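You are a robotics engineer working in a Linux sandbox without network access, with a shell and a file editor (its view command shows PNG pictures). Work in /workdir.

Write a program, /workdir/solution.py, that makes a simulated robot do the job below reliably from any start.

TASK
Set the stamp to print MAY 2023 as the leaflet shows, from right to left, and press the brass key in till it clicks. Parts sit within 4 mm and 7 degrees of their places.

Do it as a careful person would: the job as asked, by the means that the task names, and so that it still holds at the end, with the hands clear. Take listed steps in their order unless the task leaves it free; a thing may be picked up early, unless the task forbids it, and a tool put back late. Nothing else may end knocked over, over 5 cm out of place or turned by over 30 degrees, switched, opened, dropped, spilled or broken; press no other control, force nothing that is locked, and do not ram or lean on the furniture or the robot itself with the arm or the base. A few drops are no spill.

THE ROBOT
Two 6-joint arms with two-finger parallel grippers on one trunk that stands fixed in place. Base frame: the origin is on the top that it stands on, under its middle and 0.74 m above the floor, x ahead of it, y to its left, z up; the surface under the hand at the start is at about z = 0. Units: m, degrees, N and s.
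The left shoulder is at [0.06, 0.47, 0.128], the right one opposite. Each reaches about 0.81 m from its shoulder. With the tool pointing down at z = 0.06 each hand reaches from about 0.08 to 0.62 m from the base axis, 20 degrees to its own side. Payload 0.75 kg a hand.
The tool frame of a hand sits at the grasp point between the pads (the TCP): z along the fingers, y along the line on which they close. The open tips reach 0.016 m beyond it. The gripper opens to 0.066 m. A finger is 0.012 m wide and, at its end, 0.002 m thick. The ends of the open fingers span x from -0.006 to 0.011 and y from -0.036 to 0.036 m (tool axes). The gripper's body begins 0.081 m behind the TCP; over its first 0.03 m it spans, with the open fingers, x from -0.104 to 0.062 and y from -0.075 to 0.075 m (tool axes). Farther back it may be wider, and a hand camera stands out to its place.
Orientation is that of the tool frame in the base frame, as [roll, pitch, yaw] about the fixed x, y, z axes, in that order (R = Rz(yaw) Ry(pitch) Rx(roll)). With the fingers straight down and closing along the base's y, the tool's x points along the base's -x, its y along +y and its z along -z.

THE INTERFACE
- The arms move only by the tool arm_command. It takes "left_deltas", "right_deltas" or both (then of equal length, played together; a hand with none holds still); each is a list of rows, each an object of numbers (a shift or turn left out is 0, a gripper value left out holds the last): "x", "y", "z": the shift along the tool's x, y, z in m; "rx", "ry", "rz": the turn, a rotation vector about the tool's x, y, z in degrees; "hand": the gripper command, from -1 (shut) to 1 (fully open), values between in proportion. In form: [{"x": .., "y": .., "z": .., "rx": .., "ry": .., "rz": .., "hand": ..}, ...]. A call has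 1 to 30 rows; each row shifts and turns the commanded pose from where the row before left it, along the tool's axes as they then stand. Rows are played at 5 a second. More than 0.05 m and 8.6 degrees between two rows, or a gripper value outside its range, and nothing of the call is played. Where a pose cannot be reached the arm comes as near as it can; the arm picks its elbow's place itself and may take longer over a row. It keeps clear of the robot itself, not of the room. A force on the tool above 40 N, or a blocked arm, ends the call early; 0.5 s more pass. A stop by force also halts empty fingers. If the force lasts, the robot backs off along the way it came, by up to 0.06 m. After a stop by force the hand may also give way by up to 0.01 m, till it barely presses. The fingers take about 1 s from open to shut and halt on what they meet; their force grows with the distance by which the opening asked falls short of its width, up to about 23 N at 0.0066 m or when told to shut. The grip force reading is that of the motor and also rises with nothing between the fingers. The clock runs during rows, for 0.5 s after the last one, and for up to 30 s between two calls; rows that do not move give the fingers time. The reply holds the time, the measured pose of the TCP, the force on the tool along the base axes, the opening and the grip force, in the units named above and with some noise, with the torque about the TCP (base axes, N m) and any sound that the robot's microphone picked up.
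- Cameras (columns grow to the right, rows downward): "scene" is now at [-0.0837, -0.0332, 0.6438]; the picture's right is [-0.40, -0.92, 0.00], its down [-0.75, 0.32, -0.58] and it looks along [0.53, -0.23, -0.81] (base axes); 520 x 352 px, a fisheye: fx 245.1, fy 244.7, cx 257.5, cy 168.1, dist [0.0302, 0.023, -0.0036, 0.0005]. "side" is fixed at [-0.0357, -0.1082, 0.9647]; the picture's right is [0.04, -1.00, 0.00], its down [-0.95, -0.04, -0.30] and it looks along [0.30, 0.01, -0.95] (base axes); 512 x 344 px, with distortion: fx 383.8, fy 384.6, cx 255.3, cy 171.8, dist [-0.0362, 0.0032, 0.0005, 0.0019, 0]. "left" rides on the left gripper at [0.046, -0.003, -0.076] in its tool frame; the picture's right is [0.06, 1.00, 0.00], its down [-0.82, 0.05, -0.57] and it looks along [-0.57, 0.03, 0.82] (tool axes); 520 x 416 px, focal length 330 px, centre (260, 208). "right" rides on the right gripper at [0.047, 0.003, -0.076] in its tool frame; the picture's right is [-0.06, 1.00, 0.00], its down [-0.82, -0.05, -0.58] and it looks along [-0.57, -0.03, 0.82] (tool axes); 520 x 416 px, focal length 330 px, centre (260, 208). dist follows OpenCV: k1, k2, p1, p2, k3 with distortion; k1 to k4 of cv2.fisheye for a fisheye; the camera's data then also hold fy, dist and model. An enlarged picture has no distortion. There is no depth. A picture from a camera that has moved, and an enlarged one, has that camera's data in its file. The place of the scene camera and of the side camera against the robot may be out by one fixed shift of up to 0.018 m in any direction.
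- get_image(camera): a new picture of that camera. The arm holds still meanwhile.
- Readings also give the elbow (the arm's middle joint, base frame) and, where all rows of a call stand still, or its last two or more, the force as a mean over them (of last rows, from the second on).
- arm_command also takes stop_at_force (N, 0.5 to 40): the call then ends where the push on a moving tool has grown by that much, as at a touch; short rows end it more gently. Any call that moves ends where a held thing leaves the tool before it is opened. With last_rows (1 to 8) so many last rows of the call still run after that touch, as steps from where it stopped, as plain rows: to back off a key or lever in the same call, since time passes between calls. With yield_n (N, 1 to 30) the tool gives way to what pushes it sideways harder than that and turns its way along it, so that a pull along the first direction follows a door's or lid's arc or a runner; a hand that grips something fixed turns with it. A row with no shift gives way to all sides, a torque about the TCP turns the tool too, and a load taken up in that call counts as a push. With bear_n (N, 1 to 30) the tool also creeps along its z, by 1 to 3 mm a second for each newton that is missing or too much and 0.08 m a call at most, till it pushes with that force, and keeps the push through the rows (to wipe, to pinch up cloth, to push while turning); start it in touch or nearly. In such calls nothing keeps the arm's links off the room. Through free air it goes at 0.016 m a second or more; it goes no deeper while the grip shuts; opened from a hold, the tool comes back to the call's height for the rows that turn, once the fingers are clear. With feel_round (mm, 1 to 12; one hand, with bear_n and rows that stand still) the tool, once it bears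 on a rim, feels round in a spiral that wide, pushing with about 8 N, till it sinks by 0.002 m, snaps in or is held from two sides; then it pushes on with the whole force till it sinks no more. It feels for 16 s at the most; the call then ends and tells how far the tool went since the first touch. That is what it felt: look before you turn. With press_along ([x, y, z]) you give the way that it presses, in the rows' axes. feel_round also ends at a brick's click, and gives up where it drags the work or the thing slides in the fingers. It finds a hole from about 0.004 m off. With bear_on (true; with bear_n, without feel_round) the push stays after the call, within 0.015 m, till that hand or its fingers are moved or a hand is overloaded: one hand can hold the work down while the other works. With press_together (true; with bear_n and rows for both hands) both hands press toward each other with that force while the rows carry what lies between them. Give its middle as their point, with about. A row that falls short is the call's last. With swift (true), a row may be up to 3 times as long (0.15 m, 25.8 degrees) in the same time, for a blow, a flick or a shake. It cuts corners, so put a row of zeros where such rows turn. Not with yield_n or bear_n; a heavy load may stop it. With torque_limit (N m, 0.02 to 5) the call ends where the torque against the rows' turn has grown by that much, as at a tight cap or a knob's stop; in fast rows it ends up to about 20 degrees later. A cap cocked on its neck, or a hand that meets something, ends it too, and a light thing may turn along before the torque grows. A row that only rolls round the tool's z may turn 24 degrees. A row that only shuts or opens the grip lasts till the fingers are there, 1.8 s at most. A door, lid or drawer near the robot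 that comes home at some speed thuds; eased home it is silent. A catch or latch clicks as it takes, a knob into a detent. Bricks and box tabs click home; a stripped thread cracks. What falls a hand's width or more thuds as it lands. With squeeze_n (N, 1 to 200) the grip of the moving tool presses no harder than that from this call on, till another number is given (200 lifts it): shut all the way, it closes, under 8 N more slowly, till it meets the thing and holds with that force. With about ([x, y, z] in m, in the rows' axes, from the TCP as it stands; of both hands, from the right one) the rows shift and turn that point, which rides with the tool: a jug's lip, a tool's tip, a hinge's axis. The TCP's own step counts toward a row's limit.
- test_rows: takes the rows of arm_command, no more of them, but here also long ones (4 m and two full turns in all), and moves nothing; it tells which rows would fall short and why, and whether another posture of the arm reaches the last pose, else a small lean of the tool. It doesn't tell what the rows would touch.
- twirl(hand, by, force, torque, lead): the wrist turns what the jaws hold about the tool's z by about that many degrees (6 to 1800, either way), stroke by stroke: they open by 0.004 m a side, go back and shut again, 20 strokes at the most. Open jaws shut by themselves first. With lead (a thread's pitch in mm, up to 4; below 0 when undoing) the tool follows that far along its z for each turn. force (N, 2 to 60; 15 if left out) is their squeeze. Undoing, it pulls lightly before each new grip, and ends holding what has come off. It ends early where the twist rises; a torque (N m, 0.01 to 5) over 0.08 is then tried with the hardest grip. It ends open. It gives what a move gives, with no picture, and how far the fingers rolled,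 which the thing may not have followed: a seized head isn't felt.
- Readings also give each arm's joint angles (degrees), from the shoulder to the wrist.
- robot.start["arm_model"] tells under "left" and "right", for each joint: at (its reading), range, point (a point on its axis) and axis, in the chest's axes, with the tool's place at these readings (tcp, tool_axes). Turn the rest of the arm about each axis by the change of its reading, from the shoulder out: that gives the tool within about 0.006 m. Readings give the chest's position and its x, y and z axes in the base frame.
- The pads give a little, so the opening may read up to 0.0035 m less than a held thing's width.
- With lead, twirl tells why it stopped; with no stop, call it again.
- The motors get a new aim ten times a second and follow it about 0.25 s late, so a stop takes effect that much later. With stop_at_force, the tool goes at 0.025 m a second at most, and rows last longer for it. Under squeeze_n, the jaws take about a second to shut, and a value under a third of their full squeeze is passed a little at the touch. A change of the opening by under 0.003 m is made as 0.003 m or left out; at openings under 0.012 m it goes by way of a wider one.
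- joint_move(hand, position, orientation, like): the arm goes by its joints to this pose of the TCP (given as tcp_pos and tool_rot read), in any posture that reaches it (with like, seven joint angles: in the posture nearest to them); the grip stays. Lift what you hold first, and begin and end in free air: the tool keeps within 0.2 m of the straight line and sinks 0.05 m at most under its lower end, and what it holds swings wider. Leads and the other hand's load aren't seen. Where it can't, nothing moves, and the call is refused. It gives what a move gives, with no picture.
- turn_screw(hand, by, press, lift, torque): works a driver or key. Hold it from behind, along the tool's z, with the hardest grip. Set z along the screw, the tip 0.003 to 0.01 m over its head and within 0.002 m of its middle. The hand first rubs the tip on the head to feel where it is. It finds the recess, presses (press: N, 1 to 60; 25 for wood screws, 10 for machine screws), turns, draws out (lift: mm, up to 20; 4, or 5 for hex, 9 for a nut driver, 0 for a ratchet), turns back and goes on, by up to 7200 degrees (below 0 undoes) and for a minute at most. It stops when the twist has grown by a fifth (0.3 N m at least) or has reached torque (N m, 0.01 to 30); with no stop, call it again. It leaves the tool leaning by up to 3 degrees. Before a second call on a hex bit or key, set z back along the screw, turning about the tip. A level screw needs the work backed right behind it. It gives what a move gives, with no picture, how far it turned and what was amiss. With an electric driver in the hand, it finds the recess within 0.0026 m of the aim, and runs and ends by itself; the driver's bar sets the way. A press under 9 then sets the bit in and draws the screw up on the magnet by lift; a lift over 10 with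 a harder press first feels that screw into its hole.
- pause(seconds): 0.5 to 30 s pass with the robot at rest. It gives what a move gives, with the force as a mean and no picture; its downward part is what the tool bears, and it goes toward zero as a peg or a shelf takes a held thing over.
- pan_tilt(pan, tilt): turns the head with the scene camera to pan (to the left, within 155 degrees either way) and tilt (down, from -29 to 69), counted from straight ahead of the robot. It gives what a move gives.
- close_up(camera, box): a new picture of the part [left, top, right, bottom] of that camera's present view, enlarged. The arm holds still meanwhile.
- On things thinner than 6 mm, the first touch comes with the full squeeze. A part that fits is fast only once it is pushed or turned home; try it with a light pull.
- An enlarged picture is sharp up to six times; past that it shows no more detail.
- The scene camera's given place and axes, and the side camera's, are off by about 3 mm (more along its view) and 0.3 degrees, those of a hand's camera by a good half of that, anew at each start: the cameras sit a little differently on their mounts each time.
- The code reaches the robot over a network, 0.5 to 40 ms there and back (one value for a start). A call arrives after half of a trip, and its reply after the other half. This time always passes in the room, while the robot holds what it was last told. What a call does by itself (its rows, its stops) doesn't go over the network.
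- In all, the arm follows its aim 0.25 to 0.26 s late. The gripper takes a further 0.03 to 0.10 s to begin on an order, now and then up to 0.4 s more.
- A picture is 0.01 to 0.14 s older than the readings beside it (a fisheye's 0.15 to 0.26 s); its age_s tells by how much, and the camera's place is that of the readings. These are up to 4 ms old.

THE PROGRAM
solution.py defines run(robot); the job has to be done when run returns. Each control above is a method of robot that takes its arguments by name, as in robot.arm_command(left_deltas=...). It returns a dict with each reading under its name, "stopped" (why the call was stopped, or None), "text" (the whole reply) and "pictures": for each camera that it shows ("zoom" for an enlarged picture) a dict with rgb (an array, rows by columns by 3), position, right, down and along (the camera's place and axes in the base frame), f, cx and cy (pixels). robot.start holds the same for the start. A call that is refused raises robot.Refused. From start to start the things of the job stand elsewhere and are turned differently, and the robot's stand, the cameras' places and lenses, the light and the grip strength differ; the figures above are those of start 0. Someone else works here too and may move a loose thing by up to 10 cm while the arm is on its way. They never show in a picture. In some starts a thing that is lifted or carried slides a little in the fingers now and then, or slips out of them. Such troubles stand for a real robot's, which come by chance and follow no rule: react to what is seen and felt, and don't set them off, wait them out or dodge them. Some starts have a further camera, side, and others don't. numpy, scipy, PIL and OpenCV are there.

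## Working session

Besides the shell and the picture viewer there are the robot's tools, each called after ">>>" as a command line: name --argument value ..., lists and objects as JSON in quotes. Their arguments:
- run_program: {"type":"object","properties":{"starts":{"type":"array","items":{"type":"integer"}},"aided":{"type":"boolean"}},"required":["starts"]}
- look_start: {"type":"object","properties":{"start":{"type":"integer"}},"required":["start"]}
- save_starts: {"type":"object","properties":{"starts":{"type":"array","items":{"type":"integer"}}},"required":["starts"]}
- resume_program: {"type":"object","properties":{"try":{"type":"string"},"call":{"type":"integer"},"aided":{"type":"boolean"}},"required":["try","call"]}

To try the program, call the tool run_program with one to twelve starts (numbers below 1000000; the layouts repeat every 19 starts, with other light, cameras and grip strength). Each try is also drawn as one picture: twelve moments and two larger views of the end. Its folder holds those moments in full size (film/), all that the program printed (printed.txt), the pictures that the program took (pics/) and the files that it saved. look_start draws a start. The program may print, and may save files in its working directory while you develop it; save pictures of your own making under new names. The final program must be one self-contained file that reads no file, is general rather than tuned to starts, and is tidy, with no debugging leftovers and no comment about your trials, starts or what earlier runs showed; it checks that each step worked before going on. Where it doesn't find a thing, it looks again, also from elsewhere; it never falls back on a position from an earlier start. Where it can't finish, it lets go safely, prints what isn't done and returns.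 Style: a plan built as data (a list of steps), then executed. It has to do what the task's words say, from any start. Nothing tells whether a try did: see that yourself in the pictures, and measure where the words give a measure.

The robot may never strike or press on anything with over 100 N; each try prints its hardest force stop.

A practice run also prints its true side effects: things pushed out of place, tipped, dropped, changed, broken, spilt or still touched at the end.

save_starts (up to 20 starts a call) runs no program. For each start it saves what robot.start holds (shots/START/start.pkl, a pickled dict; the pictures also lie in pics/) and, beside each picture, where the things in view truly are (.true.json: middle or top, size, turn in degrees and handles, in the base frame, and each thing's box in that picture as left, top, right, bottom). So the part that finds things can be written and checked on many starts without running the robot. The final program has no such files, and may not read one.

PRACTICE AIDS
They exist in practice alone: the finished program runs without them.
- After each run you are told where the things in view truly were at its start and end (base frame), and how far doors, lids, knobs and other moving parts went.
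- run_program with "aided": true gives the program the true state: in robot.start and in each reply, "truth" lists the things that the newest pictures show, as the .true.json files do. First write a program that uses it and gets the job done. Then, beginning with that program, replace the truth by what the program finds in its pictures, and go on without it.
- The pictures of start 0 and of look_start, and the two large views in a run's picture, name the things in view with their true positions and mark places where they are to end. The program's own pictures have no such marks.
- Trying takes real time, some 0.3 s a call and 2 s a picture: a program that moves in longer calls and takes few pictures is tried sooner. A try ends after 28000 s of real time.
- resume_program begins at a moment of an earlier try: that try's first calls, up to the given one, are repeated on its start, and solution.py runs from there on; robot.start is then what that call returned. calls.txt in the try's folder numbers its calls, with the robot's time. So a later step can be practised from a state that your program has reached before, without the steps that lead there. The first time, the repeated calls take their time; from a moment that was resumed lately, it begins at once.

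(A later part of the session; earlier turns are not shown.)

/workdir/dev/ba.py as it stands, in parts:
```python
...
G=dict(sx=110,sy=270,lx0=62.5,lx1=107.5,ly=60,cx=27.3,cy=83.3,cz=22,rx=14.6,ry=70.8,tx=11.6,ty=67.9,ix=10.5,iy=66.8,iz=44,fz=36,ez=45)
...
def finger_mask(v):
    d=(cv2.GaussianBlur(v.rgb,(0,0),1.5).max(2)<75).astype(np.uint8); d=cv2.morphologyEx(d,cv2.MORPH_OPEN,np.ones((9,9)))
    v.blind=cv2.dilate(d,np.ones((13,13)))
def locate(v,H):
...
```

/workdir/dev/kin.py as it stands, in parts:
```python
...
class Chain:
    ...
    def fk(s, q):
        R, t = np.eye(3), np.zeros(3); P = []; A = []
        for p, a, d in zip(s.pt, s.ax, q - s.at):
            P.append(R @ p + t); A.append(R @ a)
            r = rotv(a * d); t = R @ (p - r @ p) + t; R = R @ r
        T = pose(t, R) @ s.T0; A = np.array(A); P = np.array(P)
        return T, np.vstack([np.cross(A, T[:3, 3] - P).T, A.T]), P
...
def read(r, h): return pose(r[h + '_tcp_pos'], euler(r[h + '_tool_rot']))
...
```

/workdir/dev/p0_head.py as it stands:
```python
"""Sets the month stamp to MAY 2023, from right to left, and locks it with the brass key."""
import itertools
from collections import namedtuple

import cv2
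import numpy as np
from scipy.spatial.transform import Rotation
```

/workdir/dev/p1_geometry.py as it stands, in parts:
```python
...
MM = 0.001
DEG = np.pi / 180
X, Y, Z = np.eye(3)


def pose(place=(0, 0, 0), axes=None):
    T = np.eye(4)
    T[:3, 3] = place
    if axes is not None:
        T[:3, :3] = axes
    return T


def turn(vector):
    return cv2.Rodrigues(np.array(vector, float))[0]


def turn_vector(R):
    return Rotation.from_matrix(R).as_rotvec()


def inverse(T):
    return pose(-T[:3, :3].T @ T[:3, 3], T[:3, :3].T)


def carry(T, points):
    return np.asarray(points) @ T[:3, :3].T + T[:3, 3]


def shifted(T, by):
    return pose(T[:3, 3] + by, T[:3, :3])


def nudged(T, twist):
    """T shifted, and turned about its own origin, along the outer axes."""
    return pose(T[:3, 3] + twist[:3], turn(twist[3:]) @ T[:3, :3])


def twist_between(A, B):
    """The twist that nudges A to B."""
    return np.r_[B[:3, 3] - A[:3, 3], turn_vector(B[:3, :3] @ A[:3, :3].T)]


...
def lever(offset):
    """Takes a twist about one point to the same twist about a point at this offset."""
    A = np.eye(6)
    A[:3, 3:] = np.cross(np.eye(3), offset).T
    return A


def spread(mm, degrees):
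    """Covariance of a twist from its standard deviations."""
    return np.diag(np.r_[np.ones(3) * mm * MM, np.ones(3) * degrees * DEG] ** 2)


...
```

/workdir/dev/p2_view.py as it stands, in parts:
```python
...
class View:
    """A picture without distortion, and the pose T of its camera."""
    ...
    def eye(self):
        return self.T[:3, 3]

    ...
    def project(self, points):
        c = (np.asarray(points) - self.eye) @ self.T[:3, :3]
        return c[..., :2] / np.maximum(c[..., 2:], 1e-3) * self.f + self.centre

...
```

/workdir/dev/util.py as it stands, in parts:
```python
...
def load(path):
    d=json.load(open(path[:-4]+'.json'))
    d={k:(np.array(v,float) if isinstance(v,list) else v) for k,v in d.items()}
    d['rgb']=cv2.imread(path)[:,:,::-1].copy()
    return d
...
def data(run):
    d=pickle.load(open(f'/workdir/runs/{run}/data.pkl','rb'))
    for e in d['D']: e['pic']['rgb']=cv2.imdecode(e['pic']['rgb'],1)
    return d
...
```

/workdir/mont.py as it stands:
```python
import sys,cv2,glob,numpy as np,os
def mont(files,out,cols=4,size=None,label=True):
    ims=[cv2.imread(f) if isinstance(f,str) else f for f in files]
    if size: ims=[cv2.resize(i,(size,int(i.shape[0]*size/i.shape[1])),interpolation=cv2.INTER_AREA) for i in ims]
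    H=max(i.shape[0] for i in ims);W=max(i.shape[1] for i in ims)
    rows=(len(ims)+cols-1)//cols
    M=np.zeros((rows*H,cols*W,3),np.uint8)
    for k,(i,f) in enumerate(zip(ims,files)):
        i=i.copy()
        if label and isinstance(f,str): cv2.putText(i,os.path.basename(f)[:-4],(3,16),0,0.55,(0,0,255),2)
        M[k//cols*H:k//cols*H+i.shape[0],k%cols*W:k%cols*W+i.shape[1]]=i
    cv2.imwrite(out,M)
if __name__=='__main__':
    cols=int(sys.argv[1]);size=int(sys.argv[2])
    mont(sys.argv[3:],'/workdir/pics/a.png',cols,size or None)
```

View /workdir/pics/a.png

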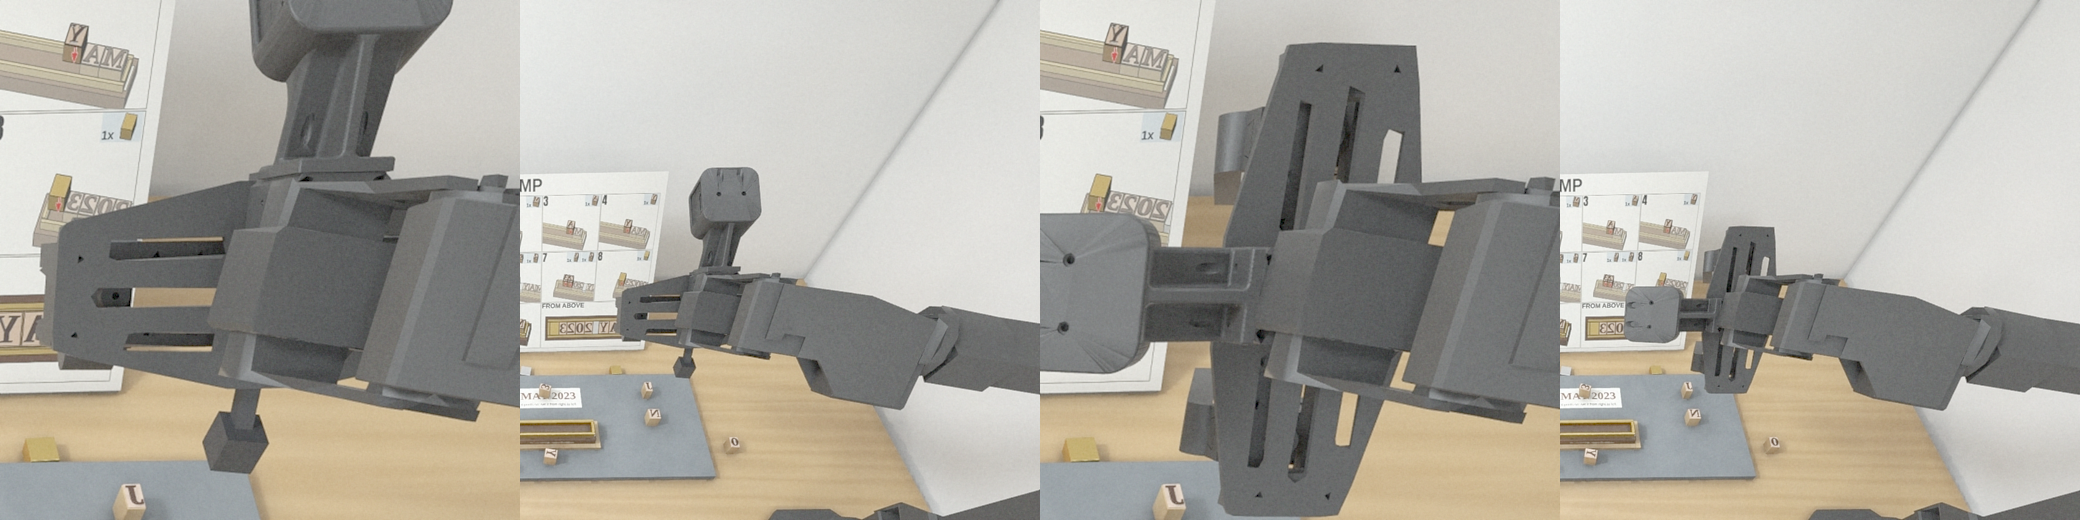

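```bash
cd /workdir/dev && cat > c1.py <<'E'
import kin
from util import *
src=open('ba.py').read().split("if __name__")[0]
exec(src)
G.update(lx0=62.5,lx1=108,ly=60.4,cx=27.6,cy=83.7,cz=21.8,rx=14.7,ry=71.4,tx=11.3,ty=68.4,ix=10.4,iy=66.95,iz=42.7,fz=38)
np.set_printoptions(precision=2,suppress=True,linewidth=170)
out={}
for run in ('013_start0','013_start7','013_start9'):
    d=data(run);H=np.array([t for t in d['truth'] if 'four' in t['name']][0]['centre'])[:2]-[0.03,0.235]
    for h in('right','left'):
        C=kin.Chain(d['start'],h);O=[]
        x=np.zeros(6);P=np.diag((np.array([1,1,1,3,3,3])*DEG)**2)
        for e in d['D']:
            if e['tag']=='holder' and e['hand']==h:
                v=View(e['pic']);finger_mask(v);T0=v.T.copy()
                q=np.radians(e['read'][h+'_joint angles'])[C.k];F,J,_=C.fk(q)
                J=lever(T0[:3,3]-F[:3,3])@J
                v.T=nudged(T0,J@x)
                f,_=locate(v,H)
                tw=twist_between(T0,v.T)
                Cv=np.linalg.inv(f.information+1e-3*np.eye(6));A=lever(v.eye-np.r_[H,0]);Cv=A@Cv@A.T
                if f.support>0.55:
                    K=P@J.T@np.linalg.inv(J@P@J.T+spread(3,1)+Cv);x=x+K@(tw-J@x);P=P-K@J@P
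                O.append(dict(q=q,T0=T0,T=v.T,F=kin.read(e['read'],h),sup=f.support,C=Cv,H=H))
                if run[-1]=='0': print(h,np.degrees(q).round(),tw*([1000]*3+[57.3]*3),round(f.support,2),np.sqrt(np.diag(Cv))*([1000]*3+[57.3]*3))
        print(run,h,np.degrees(x),sum(o['sup']>0.55 for o in O),len(O))
        out[run,h]=(O,d['start'])
pickle.dump(out,open('c1.pkl','wb'))
E
python3 c1.py
```

```text
right [ 54.  12.  90.   0.  80. -36.] [-3.69  4.74 -1.91  0.63 -1.79 -1.51] 0.94 [0.3  0.23 0.27 0.05 0.08 0.04]
right [51. 26. 67.  8. 93. 41.] [-3.44  4.79 -4.34  0.03 -2.14 -1.88] 0.96 [0.45 1.08 0.37 0.25 0.13 0.08]
right [ 40.  10.  92.   5.  80. -61.] [-2.38  3.34 -1.04  0.02 -1.54 -1.61] 0.76 [0.41 0.3  0.27 0.05 0.1  0.04]
right [ 37. -12. 115.  15.  63. -23.] [-0.88  2.97 -0.14  0.26 -1.04 -1.65] 0.92 [0.5  0.45 0.48 0.08 0.11 0.08]
right [  64.   18.   79.  -16.   71. -122.] [-6.66  5.37  0.47  1.15 -1.5  -1.05] 0.92 [0.54 1.34 0.26 0.3  0.13 0.1 ]
right [  46.   15.   91.   17.   77. -101.] [-3.63  3.14 -1.56 -0.06 -1.08 -1.95] 0.77 [0.34 0.92 0.93 0.29 0.16 0.2 ]
right [ 67.  -0. 109. -13.  80.  22.] [-3.95  2.92 -2.91  1.59 -2.17 -0.73] 0.84 [0.31 0.69 0.45 0.09 0.1  0.11]
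right [ 68.   6. 104.  -4.  58.  40.] [-4.74  5.98 -1.65  1.21 -1.47 -1.16] 0.92 [0.32 0.54 0.46 0.11 0.11 0.08]
right [ 58.  -9. 122. -10.  58.   3.] [-3.24  4.21 -1.25  1.29 -1.72 -0.89] 0.86 [0.33 0.36 0.38 0.05 0.08 0.08]
right [ 58.  19.  79.  -2.  92. -18.] [-4.14  4.97 -3.03  0.6  -2.08 -1.52] 0.93 [0.32 0.33 0.32 0.07 0.09 0.04]
right [ 45.  13.  93.  12.  66. -22.] [-2.5   4.62 -1.72  0.31 -1.41 -1.6 ] 0.9 [0.29 0.32 0.3  0.07 0.1  0.08]
right [ 60.  38.  47.  -4. 117. -15.] [-5.71  4.92 -4.47  0.46 -2.58 -1.58] 0.98 [0.38 0.53 0.25 0.12 0.1  0.05]
right [  62.   32.   64.   -3.   88. -109.] [-6.05  5.23 -1.01  0.44 -1.9  -1.45] 0.96 [0.36 0.8  0.31 0.23 0.14 0.1 ]
right [ 60.  26.  70.  -2.  84. -34.] [-4.43  5.3  -2.28  0.87 -1.75 -1.53] 0.91 [0.29 0.35 0.24 0.07 0.08 0.06]
right [  58.   30.   62.   -2.   93. -141.] [-5.82  4.34  0.51  0.21 -2.23 -1.61] 0.91 [0.46 1.22 0.58 0.3  0.15 0.13]
right [ 65.   9.  96.   7.  69. 102.] [-5.2   4.27 -1.57  0.63 -1.7  -1.47] 0.88 [0.32 0.5  0.41 0.08 0.09 0.09]
right [63. 16. 81. 19. 84. 53.] [-5.41  3.35 -2.46  0.26 -1.57 -1.84] 0.85 [0.35 0.85 0.52 0.14 0.1  0.1 ]
right [ 55.  50.  34.   4. 124. -77.] [-6.23  2.75 -2.83  0.02 -2.33 -2.02] 0.93 [0.31 1.25 0.37 0.28 0.12 0.21]
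right [53.  8. 93. 12. 74.  0.] [-2.69  4.56 -2.33  0.45 -1.44 -1.78] 0.85 [0.39 0.36 0.43 0.09 0.11 0.07]
right [ 62. -29. 130. -14.  64.   3.] [-4.44  3.03  0.68  1.45 -1.63 -0.98] 0.81 [0.49 0.62 0.75 0.06 0.12 0.08]
right [ 39. -10. 111.   6.  67. -61.] [-2.27  2.18 -0.23  0.52 -1.32 -1.58] 0.88 [0.54 0.36 0.37 0.06 0.11 0.05]
right [ 74.  14.  92. -26.  75.  68.] [-4.52  5.1  -1.87  1.87 -1.92 -0.42] 0.93 [0.25 1.01 0.4  0.17 0.08 0.19]
right [ 29. -18. 127.   8.  52. -82.] [-1.94  0.71  1.11  0.47 -1.19 -1.36] 0.88 [0.49 0.45 0.35 0.05 0.1  0.05]
right [ 66.  52.  23. -17. 119. 124.] [-3.97  4.2  -2.54  0.7  -2.64 -1.43] 0.97 [0.29 0.4  0.37 0.08 0.09 0.08]
right [ 64.  26.  74. -18.  85. -73.] [-5.68  5.08 -1.28  1.26 -1.94 -1.08] 0.92 [0.31 0.59 0.19 0.15 0.09 0.07]
right [47. 16. 88. 19. 68. 68.] [-3.48  3.37 -3.81 -0.03 -1.7  -1.76] 0.98 [0.4  0.64 0.34 0.14 0.12 0.08]
right [48.  7. 95.  6. 92.  9.] [-2.88  3.44 -4.4   0.05 -2.2  -1.62] 0.92 [0.56 0.7  0.32 0.12 0.13 0.09]
right [ 62.  42.  39.   1. 110.  15.] [-5.05  5.51 -4.58  0.61 -2.17 -1.91] 0.95 [0.4  0.46 0.33 0.08 0.11 0.06]
right [ 53. -11. 123.  15.  52. -24.] [-3.85  4.33 -0.97  0.58 -1.32 -1.48] 0.83 [0.4  0.32 0.46 0.07 0.11 0.06]
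right [ 66.   1. 106. -11.  59. -46.] [-4.62  5.45 -0.67  1.48 -1.09 -1.03] 0.88 [0.31 0.53 0.4  0.1  0.09 0.06]
right [ 41. -10. 117. -18.  57. -62.] [-2.53  3.31  0.96  1.09 -1.67 -0.81] 0.89 [0.59 0.44 0.42 0.08 0.12 0.06]
right [ 51.  14.  86. -15. 102. -54.] [-3.18  4.33 -2.13  0.36 -2.49 -1.02] 0.96 [0.69 0.54 0.23 0.1  0.14 0.05]
right [ 66.   4. 108. -26.  63. -38.] [-4.66  6.15 -0.9   1.68 -1.38 -0.57] 0.9 [0.29 0.22 0.29 0.06 0.09 0.05]
right [ 65.  36.  47.   7. 111. 101.] [-5.46  4.42 -5.39  0.2  -2.47 -1.86] 0.87 [0.46 0.49 0.49 0.09 0.11 0.07]
right [ 64.  44.  34.   5. 122.  38.] [-6.41  4.84 -6.3   0.41 -2.66 -1.94] 0.87 [0.47 0.57 0.37 0.1  0.11 0.07]
right [66.  8. 96. -6. 76. 80.] [-3.95  6.15 -2.17  0.73 -2.04 -1.38] 0.89 [0.34 0.73 0.4  0.14 0.11 0.09]
right [ 47.  24.  74.  19.  80. -89.] [-3.35  4.03 -1.54 -0.11 -0.89 -1.95] 0.86 [0.37 0.4  0.43 0.1  0.11 0.1 ]
right [ 67.  23.  78. -20.  90. -40.] [-5.07  5.37 -2.56  1.45 -2.1  -0.92] 0.94 [0.29 0.66 0.22 0.18 0.08 0.05]
right [ 60.  33.  55.  21. 108.  88.] [-5.15  5.08 -6.18 -0.59 -2.25 -2.01] 0.88 [0.43 0.66 0.43 0.09 0.11 0.06]
right [  45.   10.   94.   11.   74. -108.] [-3.49  3.72 -0.08 -0.08 -1.24 -1.7 ] 0.78 [0.44 0.81 0.66 0.23 0.13 0.14]
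right [ 56.   5.  99.   9.  69. 128.] [-3.53  3.73 -1.97  0.17 -1.64 -1.61] 0.93 [0.35 0.48 0.32 0.08 0.09 0.05]
right [ 50.  30.  67.  -8. 108. -75.] [-3.69  3.69 -2.13  0.11 -2.29 -1.4 ] 0.81 [0.51 0.63 0.28 0.14 0.13 0.1 ]
right [ 50. -21. 122.  -0.  76. -22.] [-3.7   2.34 -0.98  0.66 -1.95 -1.44] 0.84 [0.44 0.47 0.54 0.06 0.1  0.04]
right [  74.   45.   43.  -21.  115. -101.] [-6.82  5.72 -2.61  0.8  -2.46 -0.98] 0.98 [0.73 0.79 0.42 0.24 0.22 0.07]
013_start0 right [ 1.02 -0.14  0.5  -1.15 -1.76  2.67] 44 44
left [ 64.  42.  40.  -0.  98. -26.] [-0.35 -0.23 -3.11  2.33 -1.13  2.37] 0.97 [0.3  0.24 0.32 0.06 0.08 0.04]
left [ 69.  36.  51.  -7.  83. 123.] [ 5.84 -1.77 -6.94  2.23 -0.93  2.33] 0.92 [0.33 0.42 0.45 0.08 0.1  0.08]
left [ 55.  37.  50.   2. 104. -21.] [-0.9  -2.16 -1.33  3.02 -1.24  2.23] 0.95 [0.92 0.71 0.29 0.13 0.19 0.07]
left [ 69.  14.  86. -13.  76. -25.] [ 1.09  1.04 -3.61  1.58 -1.61  2.02] 0.93 [0.44 0.34 0.39 0.05 0.11 0.04]
left [ 66.  35.  54.  -9.  80. -69.] [ 1.32  1.09 -3.33  1.77 -0.74  2.31] 1.0 [0.57 0.33 0.3  0.08 0.14 0.06]
left [ 63.  11.  95.   2.  77. -23.] [ 0.67  1.02 -3.83  2.38 -1.35  1.59] 0.95 [0.68 0.72 0.85 0.22 0.2  0.05]
left [ 60.   8. 102.   5.  53.  10.] [ 1.33 -0.89 -5.43  2.17 -0.41  1.33] 0.92 [0.55 0.5  0.56 0.08 0.16 0.1 ]
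left [ 46.  -1. 103.  15.  75. -14.] [ 0.64 -0.87 -3.33  2.71  0.12  1.37] 0.95 [0.65 0.26 0.55 0.06 0.14 0.05]
left [ 60.  48.  33. -14. 116. -62.] [ 0.51  0.85 -0.88  2.2  -1.29  2.62] 0.94 [1.08 0.77 0.33 0.12 0.24 0.08]
left [ 63.  21.  81. -10.  70. -34.] [ 0.95  0.89 -3.11  1.78 -1.03  1.94] 0.97 [0.37 0.28 0.24 0.05 0.09 0.04]
left [ 60.  19.  79.   7.  62. -96.] [ 1.34  1.21 -5.23  2.24  0.25  1.46] 0.99 [0.49 0.52 0.59 0.15 0.14 0.08]
left [  64.   29.   69.    2.   64. -147.] [ 3.65  0.86 -6.57  2.36 -0.15  1.7 ] 0.96 [0.42 0.75 0.32 0.2  0.13 0.11]
left [62. 29. 64.  7. 89. -3.] [ 0.39 -0.5  -3.66  2.67 -1.08  1.82] 0.95 [0.45 0.34 0.48 0.07 0.12 0.08]
left [ 56.  49.  34.  10.  95. -21.] [-0.08 -1.03 -3.22  2.77 -0.33  2.13] 0.98 [0.4  0.28 0.21 0.06 0.1  0.06]
013_start0 left [ 0.23  0.9  -0.5  -2.    1.11  2.38] 14 14
013_start7 right [-1.67 -0.46  0.33  3.18  0.97 -0.46] 44 44
013_start7 left [-0.83  0.12 -0.68  0.05  2.23 -1.01] 14 14
013_start9 right [ 0.64  0.3  -0.02 -1.06 -0.34 -1.38] 44 44
013_start9 left [ 1.08  0.58 -0.35 -2.27 -0.6  -3.74] 14 14
```

```bash
cd /workdir/dev && cat > c2.py <<'E'
import kin,pickle
exec(open('p0_head.py').read()+open('p1_geometry.py').read())
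np.set_printoptions(precision=2,suppress=True,linewidth=170)
out=pickle.load(open('c1.pkl','rb'))
U=np.array([1000]*3+[57.3]*3)
def feats(C,o,groups):
    F,J,P=C.fk(o['q']);T0=o['T0'];q=o['q']
    A=lever(T0[:3,3]-F[:3,3]);Jc=A@J;cols=[];sd=[]
    R=T0[:3,:3];B=np.zeros((6,6));B[:3,:3]=R;B[3:,3:]=R
    pts=[(P[2]+P[1])/2,(P[2]+P[4])/2,F[:3,3]-0.12*F[:3,2]];m=[0.8,0.85,0.85];first=[1,2,5]
    tau=np.zeros(6)
    for p,mm,f in zip(pts,m,first):
        for j in range(f+1): tau[j]+=np.cross(p-P[j],[0,0,-9.81*mm])@J[3:,j]
    for g in groups:
        if g=='off': cols.append(Jc);sd+=[2*DEG]*6
        if g=='cam': cols.append(B);sd+=[2*MM]*3+[.3*DEG]*3
        if g=='base': cols.append(lever(T0[:3,3]-P[0]));sd+=[2*MM]*3+[.3*DEG]*3
        if g=='tau': cols.append((Jc*tau)[:,1:5]);sd+=[.3*DEG,.3*DEG,2*DEG,2*DEG]
        if g=='sgn': cols.append((Jc*np.tanh(tau/0.05))[:,3:5]);sd+=[.5*DEG,.5*DEG]
        if g=='gain': cols.append(Jc*(q-[1,.2,1.5,0,1.5,0]));sd+=[.01]*6
        if g=='ecc': cols+=[Jc*np.sin(q),Jc*np.cos(q)];sd+=[.5*DEG]*12
        if g=='ecc2': cols+=[Jc*np.sin(2*q),Jc*np.cos(2*q)];sd+=[.3*DEG]*12
        if g=='len':
            L=np.array([P[2]-P[1],P[4]-P[2],P[5]-P[4]]).T;cols.append(np.vstack([L,0*L]));sd+=[.005]*3
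    return np.hstack(cols),np.array(sd),tau
if __name__=='__main__':
  for groups in (['off','cam'],['off','cam','base'],['off','cam','tau'],['off','cam','tau','sgn'],['off','cam','gain'],['off','cam','ecc'],['off','cam','tau','ecc'],['off','cam','tau','base','len'],['off','cam','tau','sgn','ecc','ecc2','base','len']):
    print(groups)
    for (run,h),(O,st) in out.items():
        if h=='left': continue
        C=kin.Chain(st,h);Fs=[feats(C,o,groups) for o in O];sd=Fs[0][1]
        Y=[twist_between(o['T0'],o['T']) for o in O];W=[np.linalg.inv(o['C']+spread(.3,.08)) for o in O]
        N=np.diag(sd**-2.)+sum(f[0].T@w@f[0] for f,w in zip(Fs,W));b=sum(f[0].T@w@y for f,w,y in zip(Fs,W,Y))
        x=np.linalg.solve(N,b);E=[]
        for f,w,y,o in zip(Fs,W,Y,O):
            xl=np.linalg.solve(N-f[0].T@w@f[0],b-f[0].T@w@y);E.append(lever(o['F'][:3,3]-o['T'][:3,3])@(y-f[0]@xl))
        print('  ',run,np.sqrt(np.mean(np.square(E),0))*U,(x/sd) if groups in(['off','cam','tau','sgn'],) else '')
E
python3 c2.py
```

```text
['off', 'cam']
   013_start0 [0.99 1.08 1.18 0.23 0.24 0.12] 
   013_start7 [0.77 1.62 0.84 0.27 0.26 0.12] 
   013_start9 [0.56 0.54 0.53 0.14 0.16 0.09] 
['off', 'cam', 'base']
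   013_start0 [0.52 0.71 0.5  0.12 0.12 0.09] 
   013_start7 [0.47 1.36 0.75 0.16 0.14 0.07] 
   013_start9 [0.41 0.51 0.43 0.11 0.12 0.06] 
['off', 'cam', 'tau']
   013_start0 [0.92 1.03 0.55 0.27 0.2  0.12] 
   013_start7 [0.79 1.6  0.85 0.25 0.28 0.12] 
   013_start9 [0.54 0.53 0.47 0.15 0.15 0.08] 
['off', 'cam', 'tau', 'sgn']
   013_start0 [0.92 1.03 0.55 0.27 0.2  0.12] [ 0.52 -0.35  0.86 -0.61 -0.79  1.33 -0.21 -0.09  0.37 -0.76  0.15  0.44  0.26 -1.17  0.04  0.07  0.07  0.05]
   013_start7 [0.75 1.57 0.83 0.26 0.29 0.12] [-0.76 -0.2   0.15  1.62  0.53 -0.14 -1.14 -0.9  -0.49 -0.12 -0.43  0.05  0.04 -0.14 -0.09  0.29  0.17 -0.27]
   013_start9 [0.54 0.53 0.47 0.15 0.15 0.08] [ 0.28  0.01  0.16 -0.51 -0.14 -0.75  0.34  0.68  0.88  0.35 -0.01 -0.13  0.06 -0.26 -0.01  0.02  0.03 -0.01]
['off', 'cam', 'gain']
   013_start0 [0.81 0.86 0.67 0.26 0.18 0.13] 
   013_start7 [0.68 1.57 0.83 0.26 0.28 0.13] 
   013_start9 [0.49 0.51 0.49 0.14 0.14 0.08] 
['off', 'cam', 'ecc']
   013_start0 [0.79 0.81 0.59 0.26 0.19 0.13] 
   013_start7 [0.7  1.58 0.84 0.26 0.28 0.13] 
   013_start9 [0.48 0.52 0.47 0.15 0.14 0.08] 
['off', 'cam', 'tau', 'ecc']
   013_start0 [0.79 0.82 0.58 0.26 0.19 0.13] 
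   013_start7 [0.69 1.59 0.84 0.26 0.29 0.13] 
   013_start9 [0.48 0.52 0.49 0.15 0.14 0.08] 
['off', 'cam', 'tau', 'base', 'len']
   013_start0 [0.42 0.53 0.5  0.12 0.12 0.09] 
   013_start7 [0.4  1.34 0.77 0.16 0.14 0.07] 
   013_start9 [0.38 0.48 0.41 0.11 0.11 0.06] 
['off', 'cam', 'tau', 'sgn', 'ecc', 'ecc2', 'base', 'len']
   013_start0 [0.42 0.49 0.5  0.13 0.12 0.08] 
   013_start7 [0.39 1.38 0.78 0.16 0.14 0.06] 
   013_start9 [0.38 0.49 0.44 0.11 0.11 0.06] 
```

```bash
cd /workdir/dev && cat > c3.py <<'E'
from c2 import *
from util import data,mont,bgr
exec(open('p2_view.py').read())
ims=[]
groups=['off','cam','tau','base']
for run in ('013_start0','013_start7','013_start9'):
    d=data(run);h='right';O,st=out[run,h]
    C=kin.Chain(st,h);Fs=[feats(C,o,groups) for o in O];sd=Fs[0][1]
    Y_=[twist_between(o['T0'],o['T']) for o in O];W=[np.linalg.inv(o['C']+spread(.3,.08)) for o in O]
    N=np.diag(sd**-2.)+sum(f[0].T@w@f[0] for f,w in zip(Fs,W));b=sum(f[0].T@w@y for f,w,y in zip(Fs,W,Y_))
    x=np.linalg.solve(N,b);print(x[6:12]*U,np.sqrt(np.diag(np.linalg.inv(N)))[6:12]*U,'base',x[16:22]*U,'tau',x[12:16]*57.3)
    Xs=[inverse(o['F'])@o['T0'] for o in O];Xm=nudged(Xs[0],np.mean([twist_between(Xs[0],a) for a in Xs],0))
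    Xc=Xm@pose(x[6:9],turn(x[9:12]))
    E=[e for e in d['D'] if e['tag']=='holder' and e['hand']==h]
    print(E[0]['read']['right_opening'],E[5]['read']['right_opening'])
    im=np.mean([e['pic']['rgb'] for e in E],0)
    p=dict(E[0]['pic']);p['rgb']=np.clip(255*(im/255)**0.5*1.2,0,255).astype(np.uint8)
    v=View(p,Xc)
    if run[-1]=='0': big=cv2.resize(p['rgb'][100:416,:,::-1],None,fx=3,fy=3,interpolation=cv2.INTER_CUBIC);cv2.imwrite('/workdir/pics/b.png',big)
    for s in(1,-1):
        xs,zs=np.meshgrid(np.arange(-20,20,.125),np.arange(-40,25,.125))
        uv=v.project(np.stack([xs,0*xs+33*s,zs],-1)*MM).astype(np.float32)
        r=cv2.remap(p['rgb'],uv,None,cv2.INTER_CUBIC)[:,:,::-1].copy()
        for a in range(-20,21,5):
            for c in range(-40,26,5): cv2.circle(r,((a+20)*8,(c+40)*8),2 if a==0 or c==0 else 1,(0,255,0),-1)
        ims.append(r)
mont(ims,'/workdir/pics/a.png',6)
E
python3 c3.py
```

```text
[-1.04  0.6  -0.14 -0.25  0.07  0.13] [0.26 0.2  0.28 0.02 0.17 0.24] base [-5.76  0.11 -1.57  0.13 -0.33  0.01] tau [ 0.01 -0.12 -0.3   0.02]
0.066 0.066
[-1.57 -0.99 -2.04 -0.1  -0.11  0.02] [0.26 0.19 0.32 0.02 0.17 0.24] base [ 1.72 -2.64 -2.23  0.29  0.46 -0.02] tau [-0.    0.03 -0.21 -0.33]
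0.066 0.066
[ 0.48  2.05  0.61  0.09 -0.   -0.06] [0.26 0.21 0.32 0.02 0.17 0.24] base [-1.98  0.16 -2.    0.06 -0.18  0.01] tau [-0.   -0.12 -0.25 -0.21]
0.066 0.066
```

View /workdir/pics/a.png

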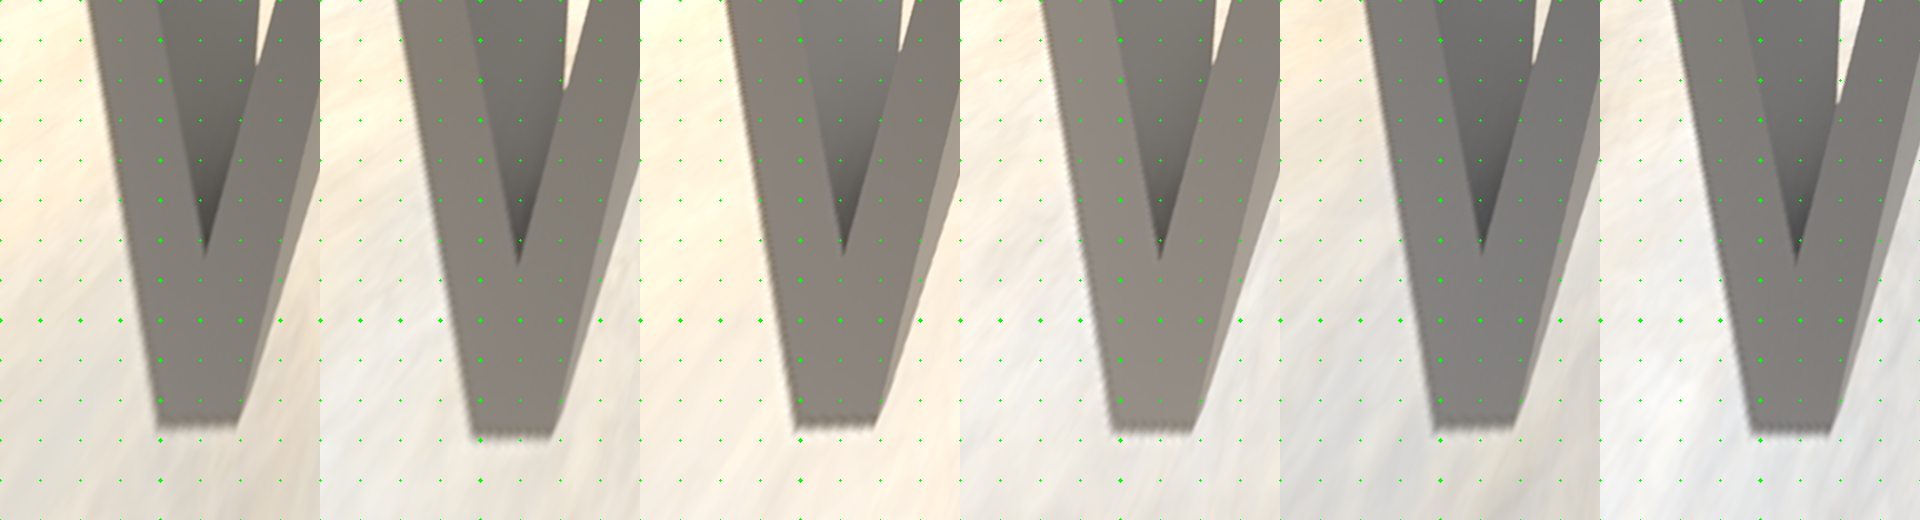

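View /workdir/pics/b.png

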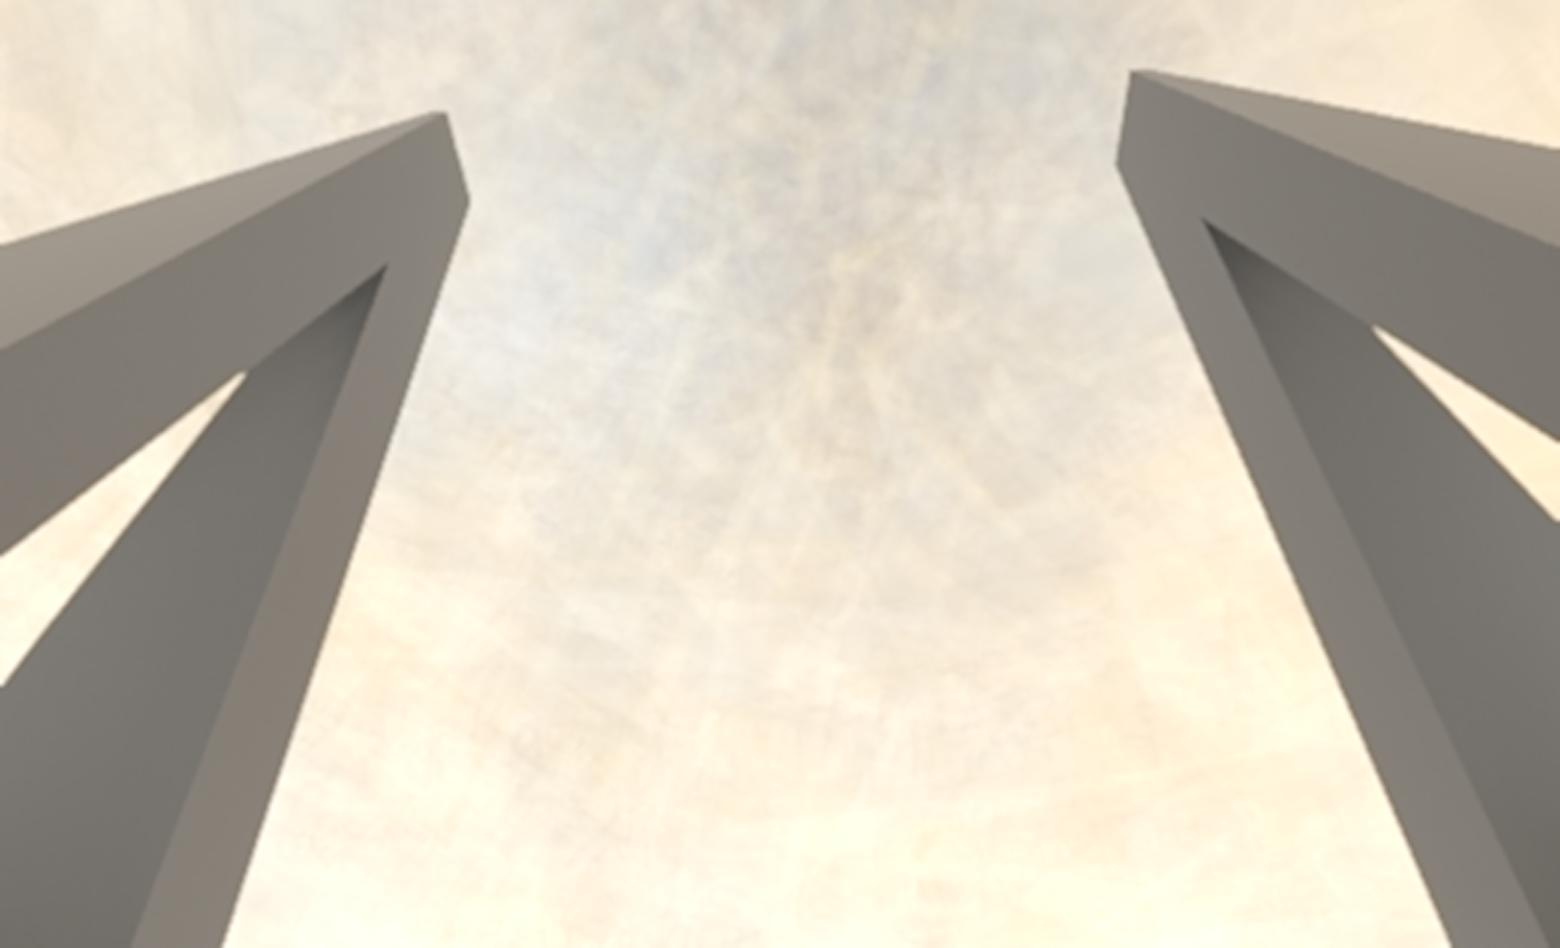

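```bash
cd /workdir/dev
python3 - <<'E'
s=open('p1_geometry.py').read()
s=s.replace('''def inverse(T):
    return pose(-T[:3, :3].T @ T[:3, 3], T[:3, :3].T)


def carry(T, points):
    return np.asarray(points) @ T[:3, :3].T + T[:3, 3]


def shifted(T, by):
    return pose(T[:3, 3] + by, T[:3, :3])
''','''def spin(axis, angles):
    """Poses turned about the x, y or z axis (0, 1 or 2), one for each angle."""
    T = np.tile(np.eye(4), np.shape(angles) + (1, 1))
    i, j = (axis + 1) % 3, (axis + 2) % 3
    T[..., i, i] = T[..., j, j] = np.cos(angles)
    T[..., j, i], T[..., i, j] = np.sin(angles), -np.sin(angles)
    return T


def carry(T, points):
    """Points of the frame T (or of each of many) in the outer frame."""
    moved = np.asarray(points) @ np.swapaxes(T[..., :3, :3], -1, -2)
    return moved + (T[:3, 3] if T.ndim == 2 else T[..., None, :3, 3])


def shifted(T, by):
    return pose(by) @ T
''').replace("X, Y, Z = np.eye(3)\n","X, Y, Z = np.eye(3)\ninverse = np.linalg.inv\n")
open('p1_geometry.py','w').write(s)
E
cat > e5.py <<'E'
import pickle
TIP = pose([3.3 * MM, 0, 15.8 * MM])
class A:
    def __init__(s,robot,side):
        s.robot,s.side=robot,side
        m=robot.start['arm_model'][side];P=np.array(m['point'])
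        s.sh=P[1]+robot.start['chest position']
        s.L=np.linalg.norm([P[3]-P[1],P[5]-P[3],m['tcp']-P[5]],axis=1)
    def fk(s,q):
        q=np.moveaxis(q,-1,0);a,b,c=(pose(l*Z) for l in s.L)
        return pose(s.sh)@spin(2,q[0])@spin(1,q[1])@a@spin(1,q[2])@b@spin(2,q[3])@spin(1,q[4])@spin(2,q[5])@c
    def ik(s,T):
        a,b,c=s.L
        x,y,z=np.moveaxis(T[...,:3,3]-c*T[...,:3,2]-s.sh,-1,0)
        e=np.arccos(np.clip((x*x+y*y+z*z-a*a-b*b)/(2*a*b),-1,1))
        w=np.arctan2(y,x);u=np.arctan2(np.hypot(x,y),z)-np.arctan2(b*np.sin(e),a+b*np.cos(e))
        M=spin(1,-u-e)@spin(2,-w)@T
        return np.stack([w,u,e,np.arctan2(M[...,1,2],M[...,0,2]),np.arccos(np.clip(M[...,2,2],-1,1)),np.arctan2(M[...,2,1],-M[...,2,0])],-1)
    def note(s,r):
        s.r=r;s.F=pose(r[s.side+'_tcp_pos'],Rotation.from_euler('xyz',r[s.side+'_tool_rot'],degrees=True).as_matrix());s.q=s.ik(s.F)
    def jm(s,T):
        s.note(s.robot.joint_move(hand=s.side,position=T[:3,3].tolist(),orientation=Rotation.from_matrix(T[:3,:3]).as_euler('xyz',degrees=True).tolist()));s.cmd=T
    def play(s,Q):
        rows=[]
        for T in s.fk(np.array(Q)):
            D=inverse(s.cmd)@T;s.cmd=T
            rows.append(dict(zip(('x','y','z','rx','ry','rz'),np.r_[D[:3,3],turn_vector(D[:3,:3])/DEG].tolist())))
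        for i in range(0,len(rows),30):
            s.note(s.robot.arm_command(**{s.side+'_deltas':rows[i:i+30]}))
            if s.r['stopped']: print(s.r['stopped'])
def run(robot):
    rng=np.random.default_rng(0);log=[]
    L,R=A(robot,'left'),A(robot,'right')
    for a,sg in((L,1),(R,-1)): a.jm(pose([.28,.44*sg,.27])@spin(1,np.pi))
    a=R;sag=np.array([0,1.15,.25,0,0,0])*DEG;band=np.array([.3,.85,.55,.3,.3,.3])*DEG
    def move(q1,tag,relax=True):
        q0=a.q;d=np.sign(q1-q0)*(np.abs(q1-q0)>0.03*DEG)
        tw=twist_between(a.fk(q0),a.fk(q1))
        n=int(max(1,np.linalg.norm(tw[:3])/.02,np.abs(q1-q0).sum()/(5*DEG)))+1
        u=(1-np.cos(np.linspace(0,np.pi,n+1)[1:]))/2
        Q=[q0+(q1-q0)*k-sag+band*d for k in u];Q+=[Q[-1]]
        a.play(Q)
        log.append(dict(tag=tag,q0=q0,q1=q1,cmd=Q[-1],q=a.q,d=d,t=a.r['t'],F=a.F,f=a.r['right_contact_force']))
        if relax:
            c=a.q-sag;q0=a.q;a.play([c]);log.append(dict(tag='relax',q0=q0,q1=q0,cmd=c,q=a.q,d=0*d,t=a.r['t'],F=a.F,f=a.r['right_contact_force']))
    for k in range(22):
        while True:
            p=[rng.uniform(.15,.36),rng.uniform(-.3,.02),rng.uniform(.09,.15)]
            T=pose(p)@spin(2,rng.uniform(-3,3))@spin(1,np.pi+rng.normal()*0.3*(k%2));q=a.ik(T)
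            if abs(q[0])<1.28 and .3<q[2]<2.1 and abs(q[5])<2.5 and q[4]>.4 and q[1]<1.3: break
        move(q,'far')
        for j in range(2): move(q,'fix')
        move(a.ik(shifted(T,rng.normal(size=3)*1.5*MM)),'small')
        move(a.ik(shifted(T,-0.02*Z)),'down')
        if k%4==0:
            for j in range(3):
                a.note(robot.pause(seconds=1.5));P=robot.get_image(camera='right')['pictures']['right']
                log.append(dict(tag='wait',q=a.q,F=a.F,t=a.r['t'],cam=P['position']))
    pickle.dump(log,open('log.pkl','wb'))
E
cat p0_head.py p1_geometry.py e5.py > ../solution.py
```

```text
(no output)
```

>>> run_program --starts '[12,37]' --aided true

```text
start 12: the program ran to its end; ended at 408 s after 272 calls; force stops 0; side effects: none; picture: runs/014_start12/film.png
truly, at the start (base frame, m): letter m block middle [0.363, -0.073, 0.027], turned 50.0 degrees; letter a block middle [0.396, -0.024, 0.027], turned -48.0 degrees; letter y block middle [0.373, -0.156, 0.027], turned 102.0 degrees; blank spacer middle [0.321, -0.15, 0.025], turned -25.0 degrees; figure two block middle [0.377, -0.326, 0.013], turned 64.0 degrees; figure zero block middle [0.236, -0.321, 0.013], turned 42.0 degrees; figure two block middle [0.225, 0.199, 0.027], turned 141.0 degrees; figure three block middle [0.32, -0.322, 0.013], turned -67.0 degrees; locking key middle [0.18, -0.195, 0.007], turned -7.0 degrees; type holder middle [0.3, -0.025, 0.03], turned -90.0 degrees; typesetting slate middle [0.33, -0.025, 0.011], turned -90.0 degrees; letter j block middle [0.39, -0.205, 0.027], turned -89.0 degrees; letter n block middle [0.33, -0.205, 0.027], turned -91.0 degrees; letter u block middle [0.27, 0.21, 0.027], turned -88.0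 degrees; figure four block middle [0.33, 0.21, 0.027], turned -92.0 degrees; stamp leaflet middle [0.589, -0.041, 0.133], turned -97.0 degrees
truly, at the end (base frame, m): letter m block middle [0.363, -0.073, 0.027], turned 50.0 degrees; letter a block middle [0.396, -0.024, 0.027], turned -48.0 degrees; letter y block middle [0.373, -0.156, 0.027], turned 102.0 degrees; blank spacer middle [0.321, -0.15, 0.025], turned -25.0 degrees; figure two block middle [0.377, -0.326, 0.013], turned 64.0 degrees; figure zero block middle [0.236, -0.321, 0.013], turned 42.0 degrees; figure two block middle [0.225, 0.199, 0.027], turned 141.0 degrees; figure three block middle [0.32, -0.322, 0.013], turned -67.0 degrees; locking key middle [0.18, -0.195, 0.007], turned -7.0 degrees; letter n block middle [0.33, -0.205, 0.027], turned -91.0 degrees; letter j block middle [0.39, -0.205, 0.027], turned -89.0 degrees; type holder middle [0.3, -0.025, 0.03], turned -90.0 degrees; typesetting slate middle [0.33, -0.025, 0.011], turned -90.0 degrees; letter u block middle [0.27, 0.21, 0.027], turned -88.0 degrees; figure four block middle [0.33, 0.21, 0.027], turned -92.0 degrees; red ink pad lid middle [0.175, 0.647, 0.008], turned -73.0 degrees

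start 37: the program ran to its end; ended at 404 s after 272 calls; force stops 0; side effects: none; picture: runs/014_start37/film.png
truly, at the start (base frame, m): letter m block middle [0.413, 0.129, 0.027], turned -58.0 degrees; letter a block middle [0.379, 0.09, 0.027], turned 107.0 degrees; letter y block middle [0.286, -0.13, 0.027], turned -88.0 degrees; blank spacer middle [0.226, -0.062, 0.025], turned -67.0 degrees; figure two block middle [0.364, 0.043, 0.027], turned -20.0 degrees; figure zero block middle [0.191, -0.296, 0.013], turned 49.0 degrees; figure two block middle [0.266, 0.098, 0.027], turned 96.0 degrees; figure three block middle [0.187, 0.108, 0.006], turned 131.0 degrees; locking key middle [0.203, -0.174, 0.01], turned -177.0 degrees; letter j block middle [0.39, -0.205, 0.027], turned -89.0 degrees; letter n block middle [0.33, -0.205, 0.027], turned -91.0 degrees; figure four block middle [0.33, 0.21, 0.027], turned -92.0 degrees; letter u block middle [0.27, 0.21, 0.027], turned -88.0 degrees; type holder middle [0.3, -0.025, 0.03], turned -90.0 degrees; typesetting slate middle [0.33, -0.025, 0.011], turned -90.0 degrees; stamp leaflet middle [0.6, 0.004, 0.133], turned -86.0 degrees
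truly, at the end (base frame, m): letter m block middle [0.413, 0.129, 0.027], turned -58.0 degrees; letter a block middle [0.379, 0.09, 0.027], turned 107.0 degrees; letter y block middle [0.286, -0.13, 0.027], turned -88.0 degrees; blank spacer middle [0.226, -0.062, 0.025], turned -67.0 degrees; figure two block middle [0.364, 0.043, 0.027], turned -20.0 degrees; figure zero block middle [0.191, -0.296, 0.013], turned 49.0 degrees; figure two block middle [0.266, 0.098, 0.027], turned 96.0 degrees; figure three block middle [0.187, 0.108, 0.006], turned 131.0 degrees; locking key middle [0.203, -0.174, 0.01], turned -177.0 degrees; letter n block middle [0.33, -0.205, 0.027], turned -91.0 degrees; letter j block middle [0.39, -0.205, 0.027], turned -89.0 degrees; type holder middle [0.3, -0.025, 0.03], turned -90.0 degrees; typesetting slate middle [0.33, -0.025, 0.011], turned -90.0 degrees; letter u block middle [0.27, 0.21, 0.027], turned -88.0 degrees; figure four block middle [0.33, 0.21, 0.027], turned -92.0 degrees; red ink pad lid middle [0.175, 0.647, 0.008], turned -73.0 degrees
```

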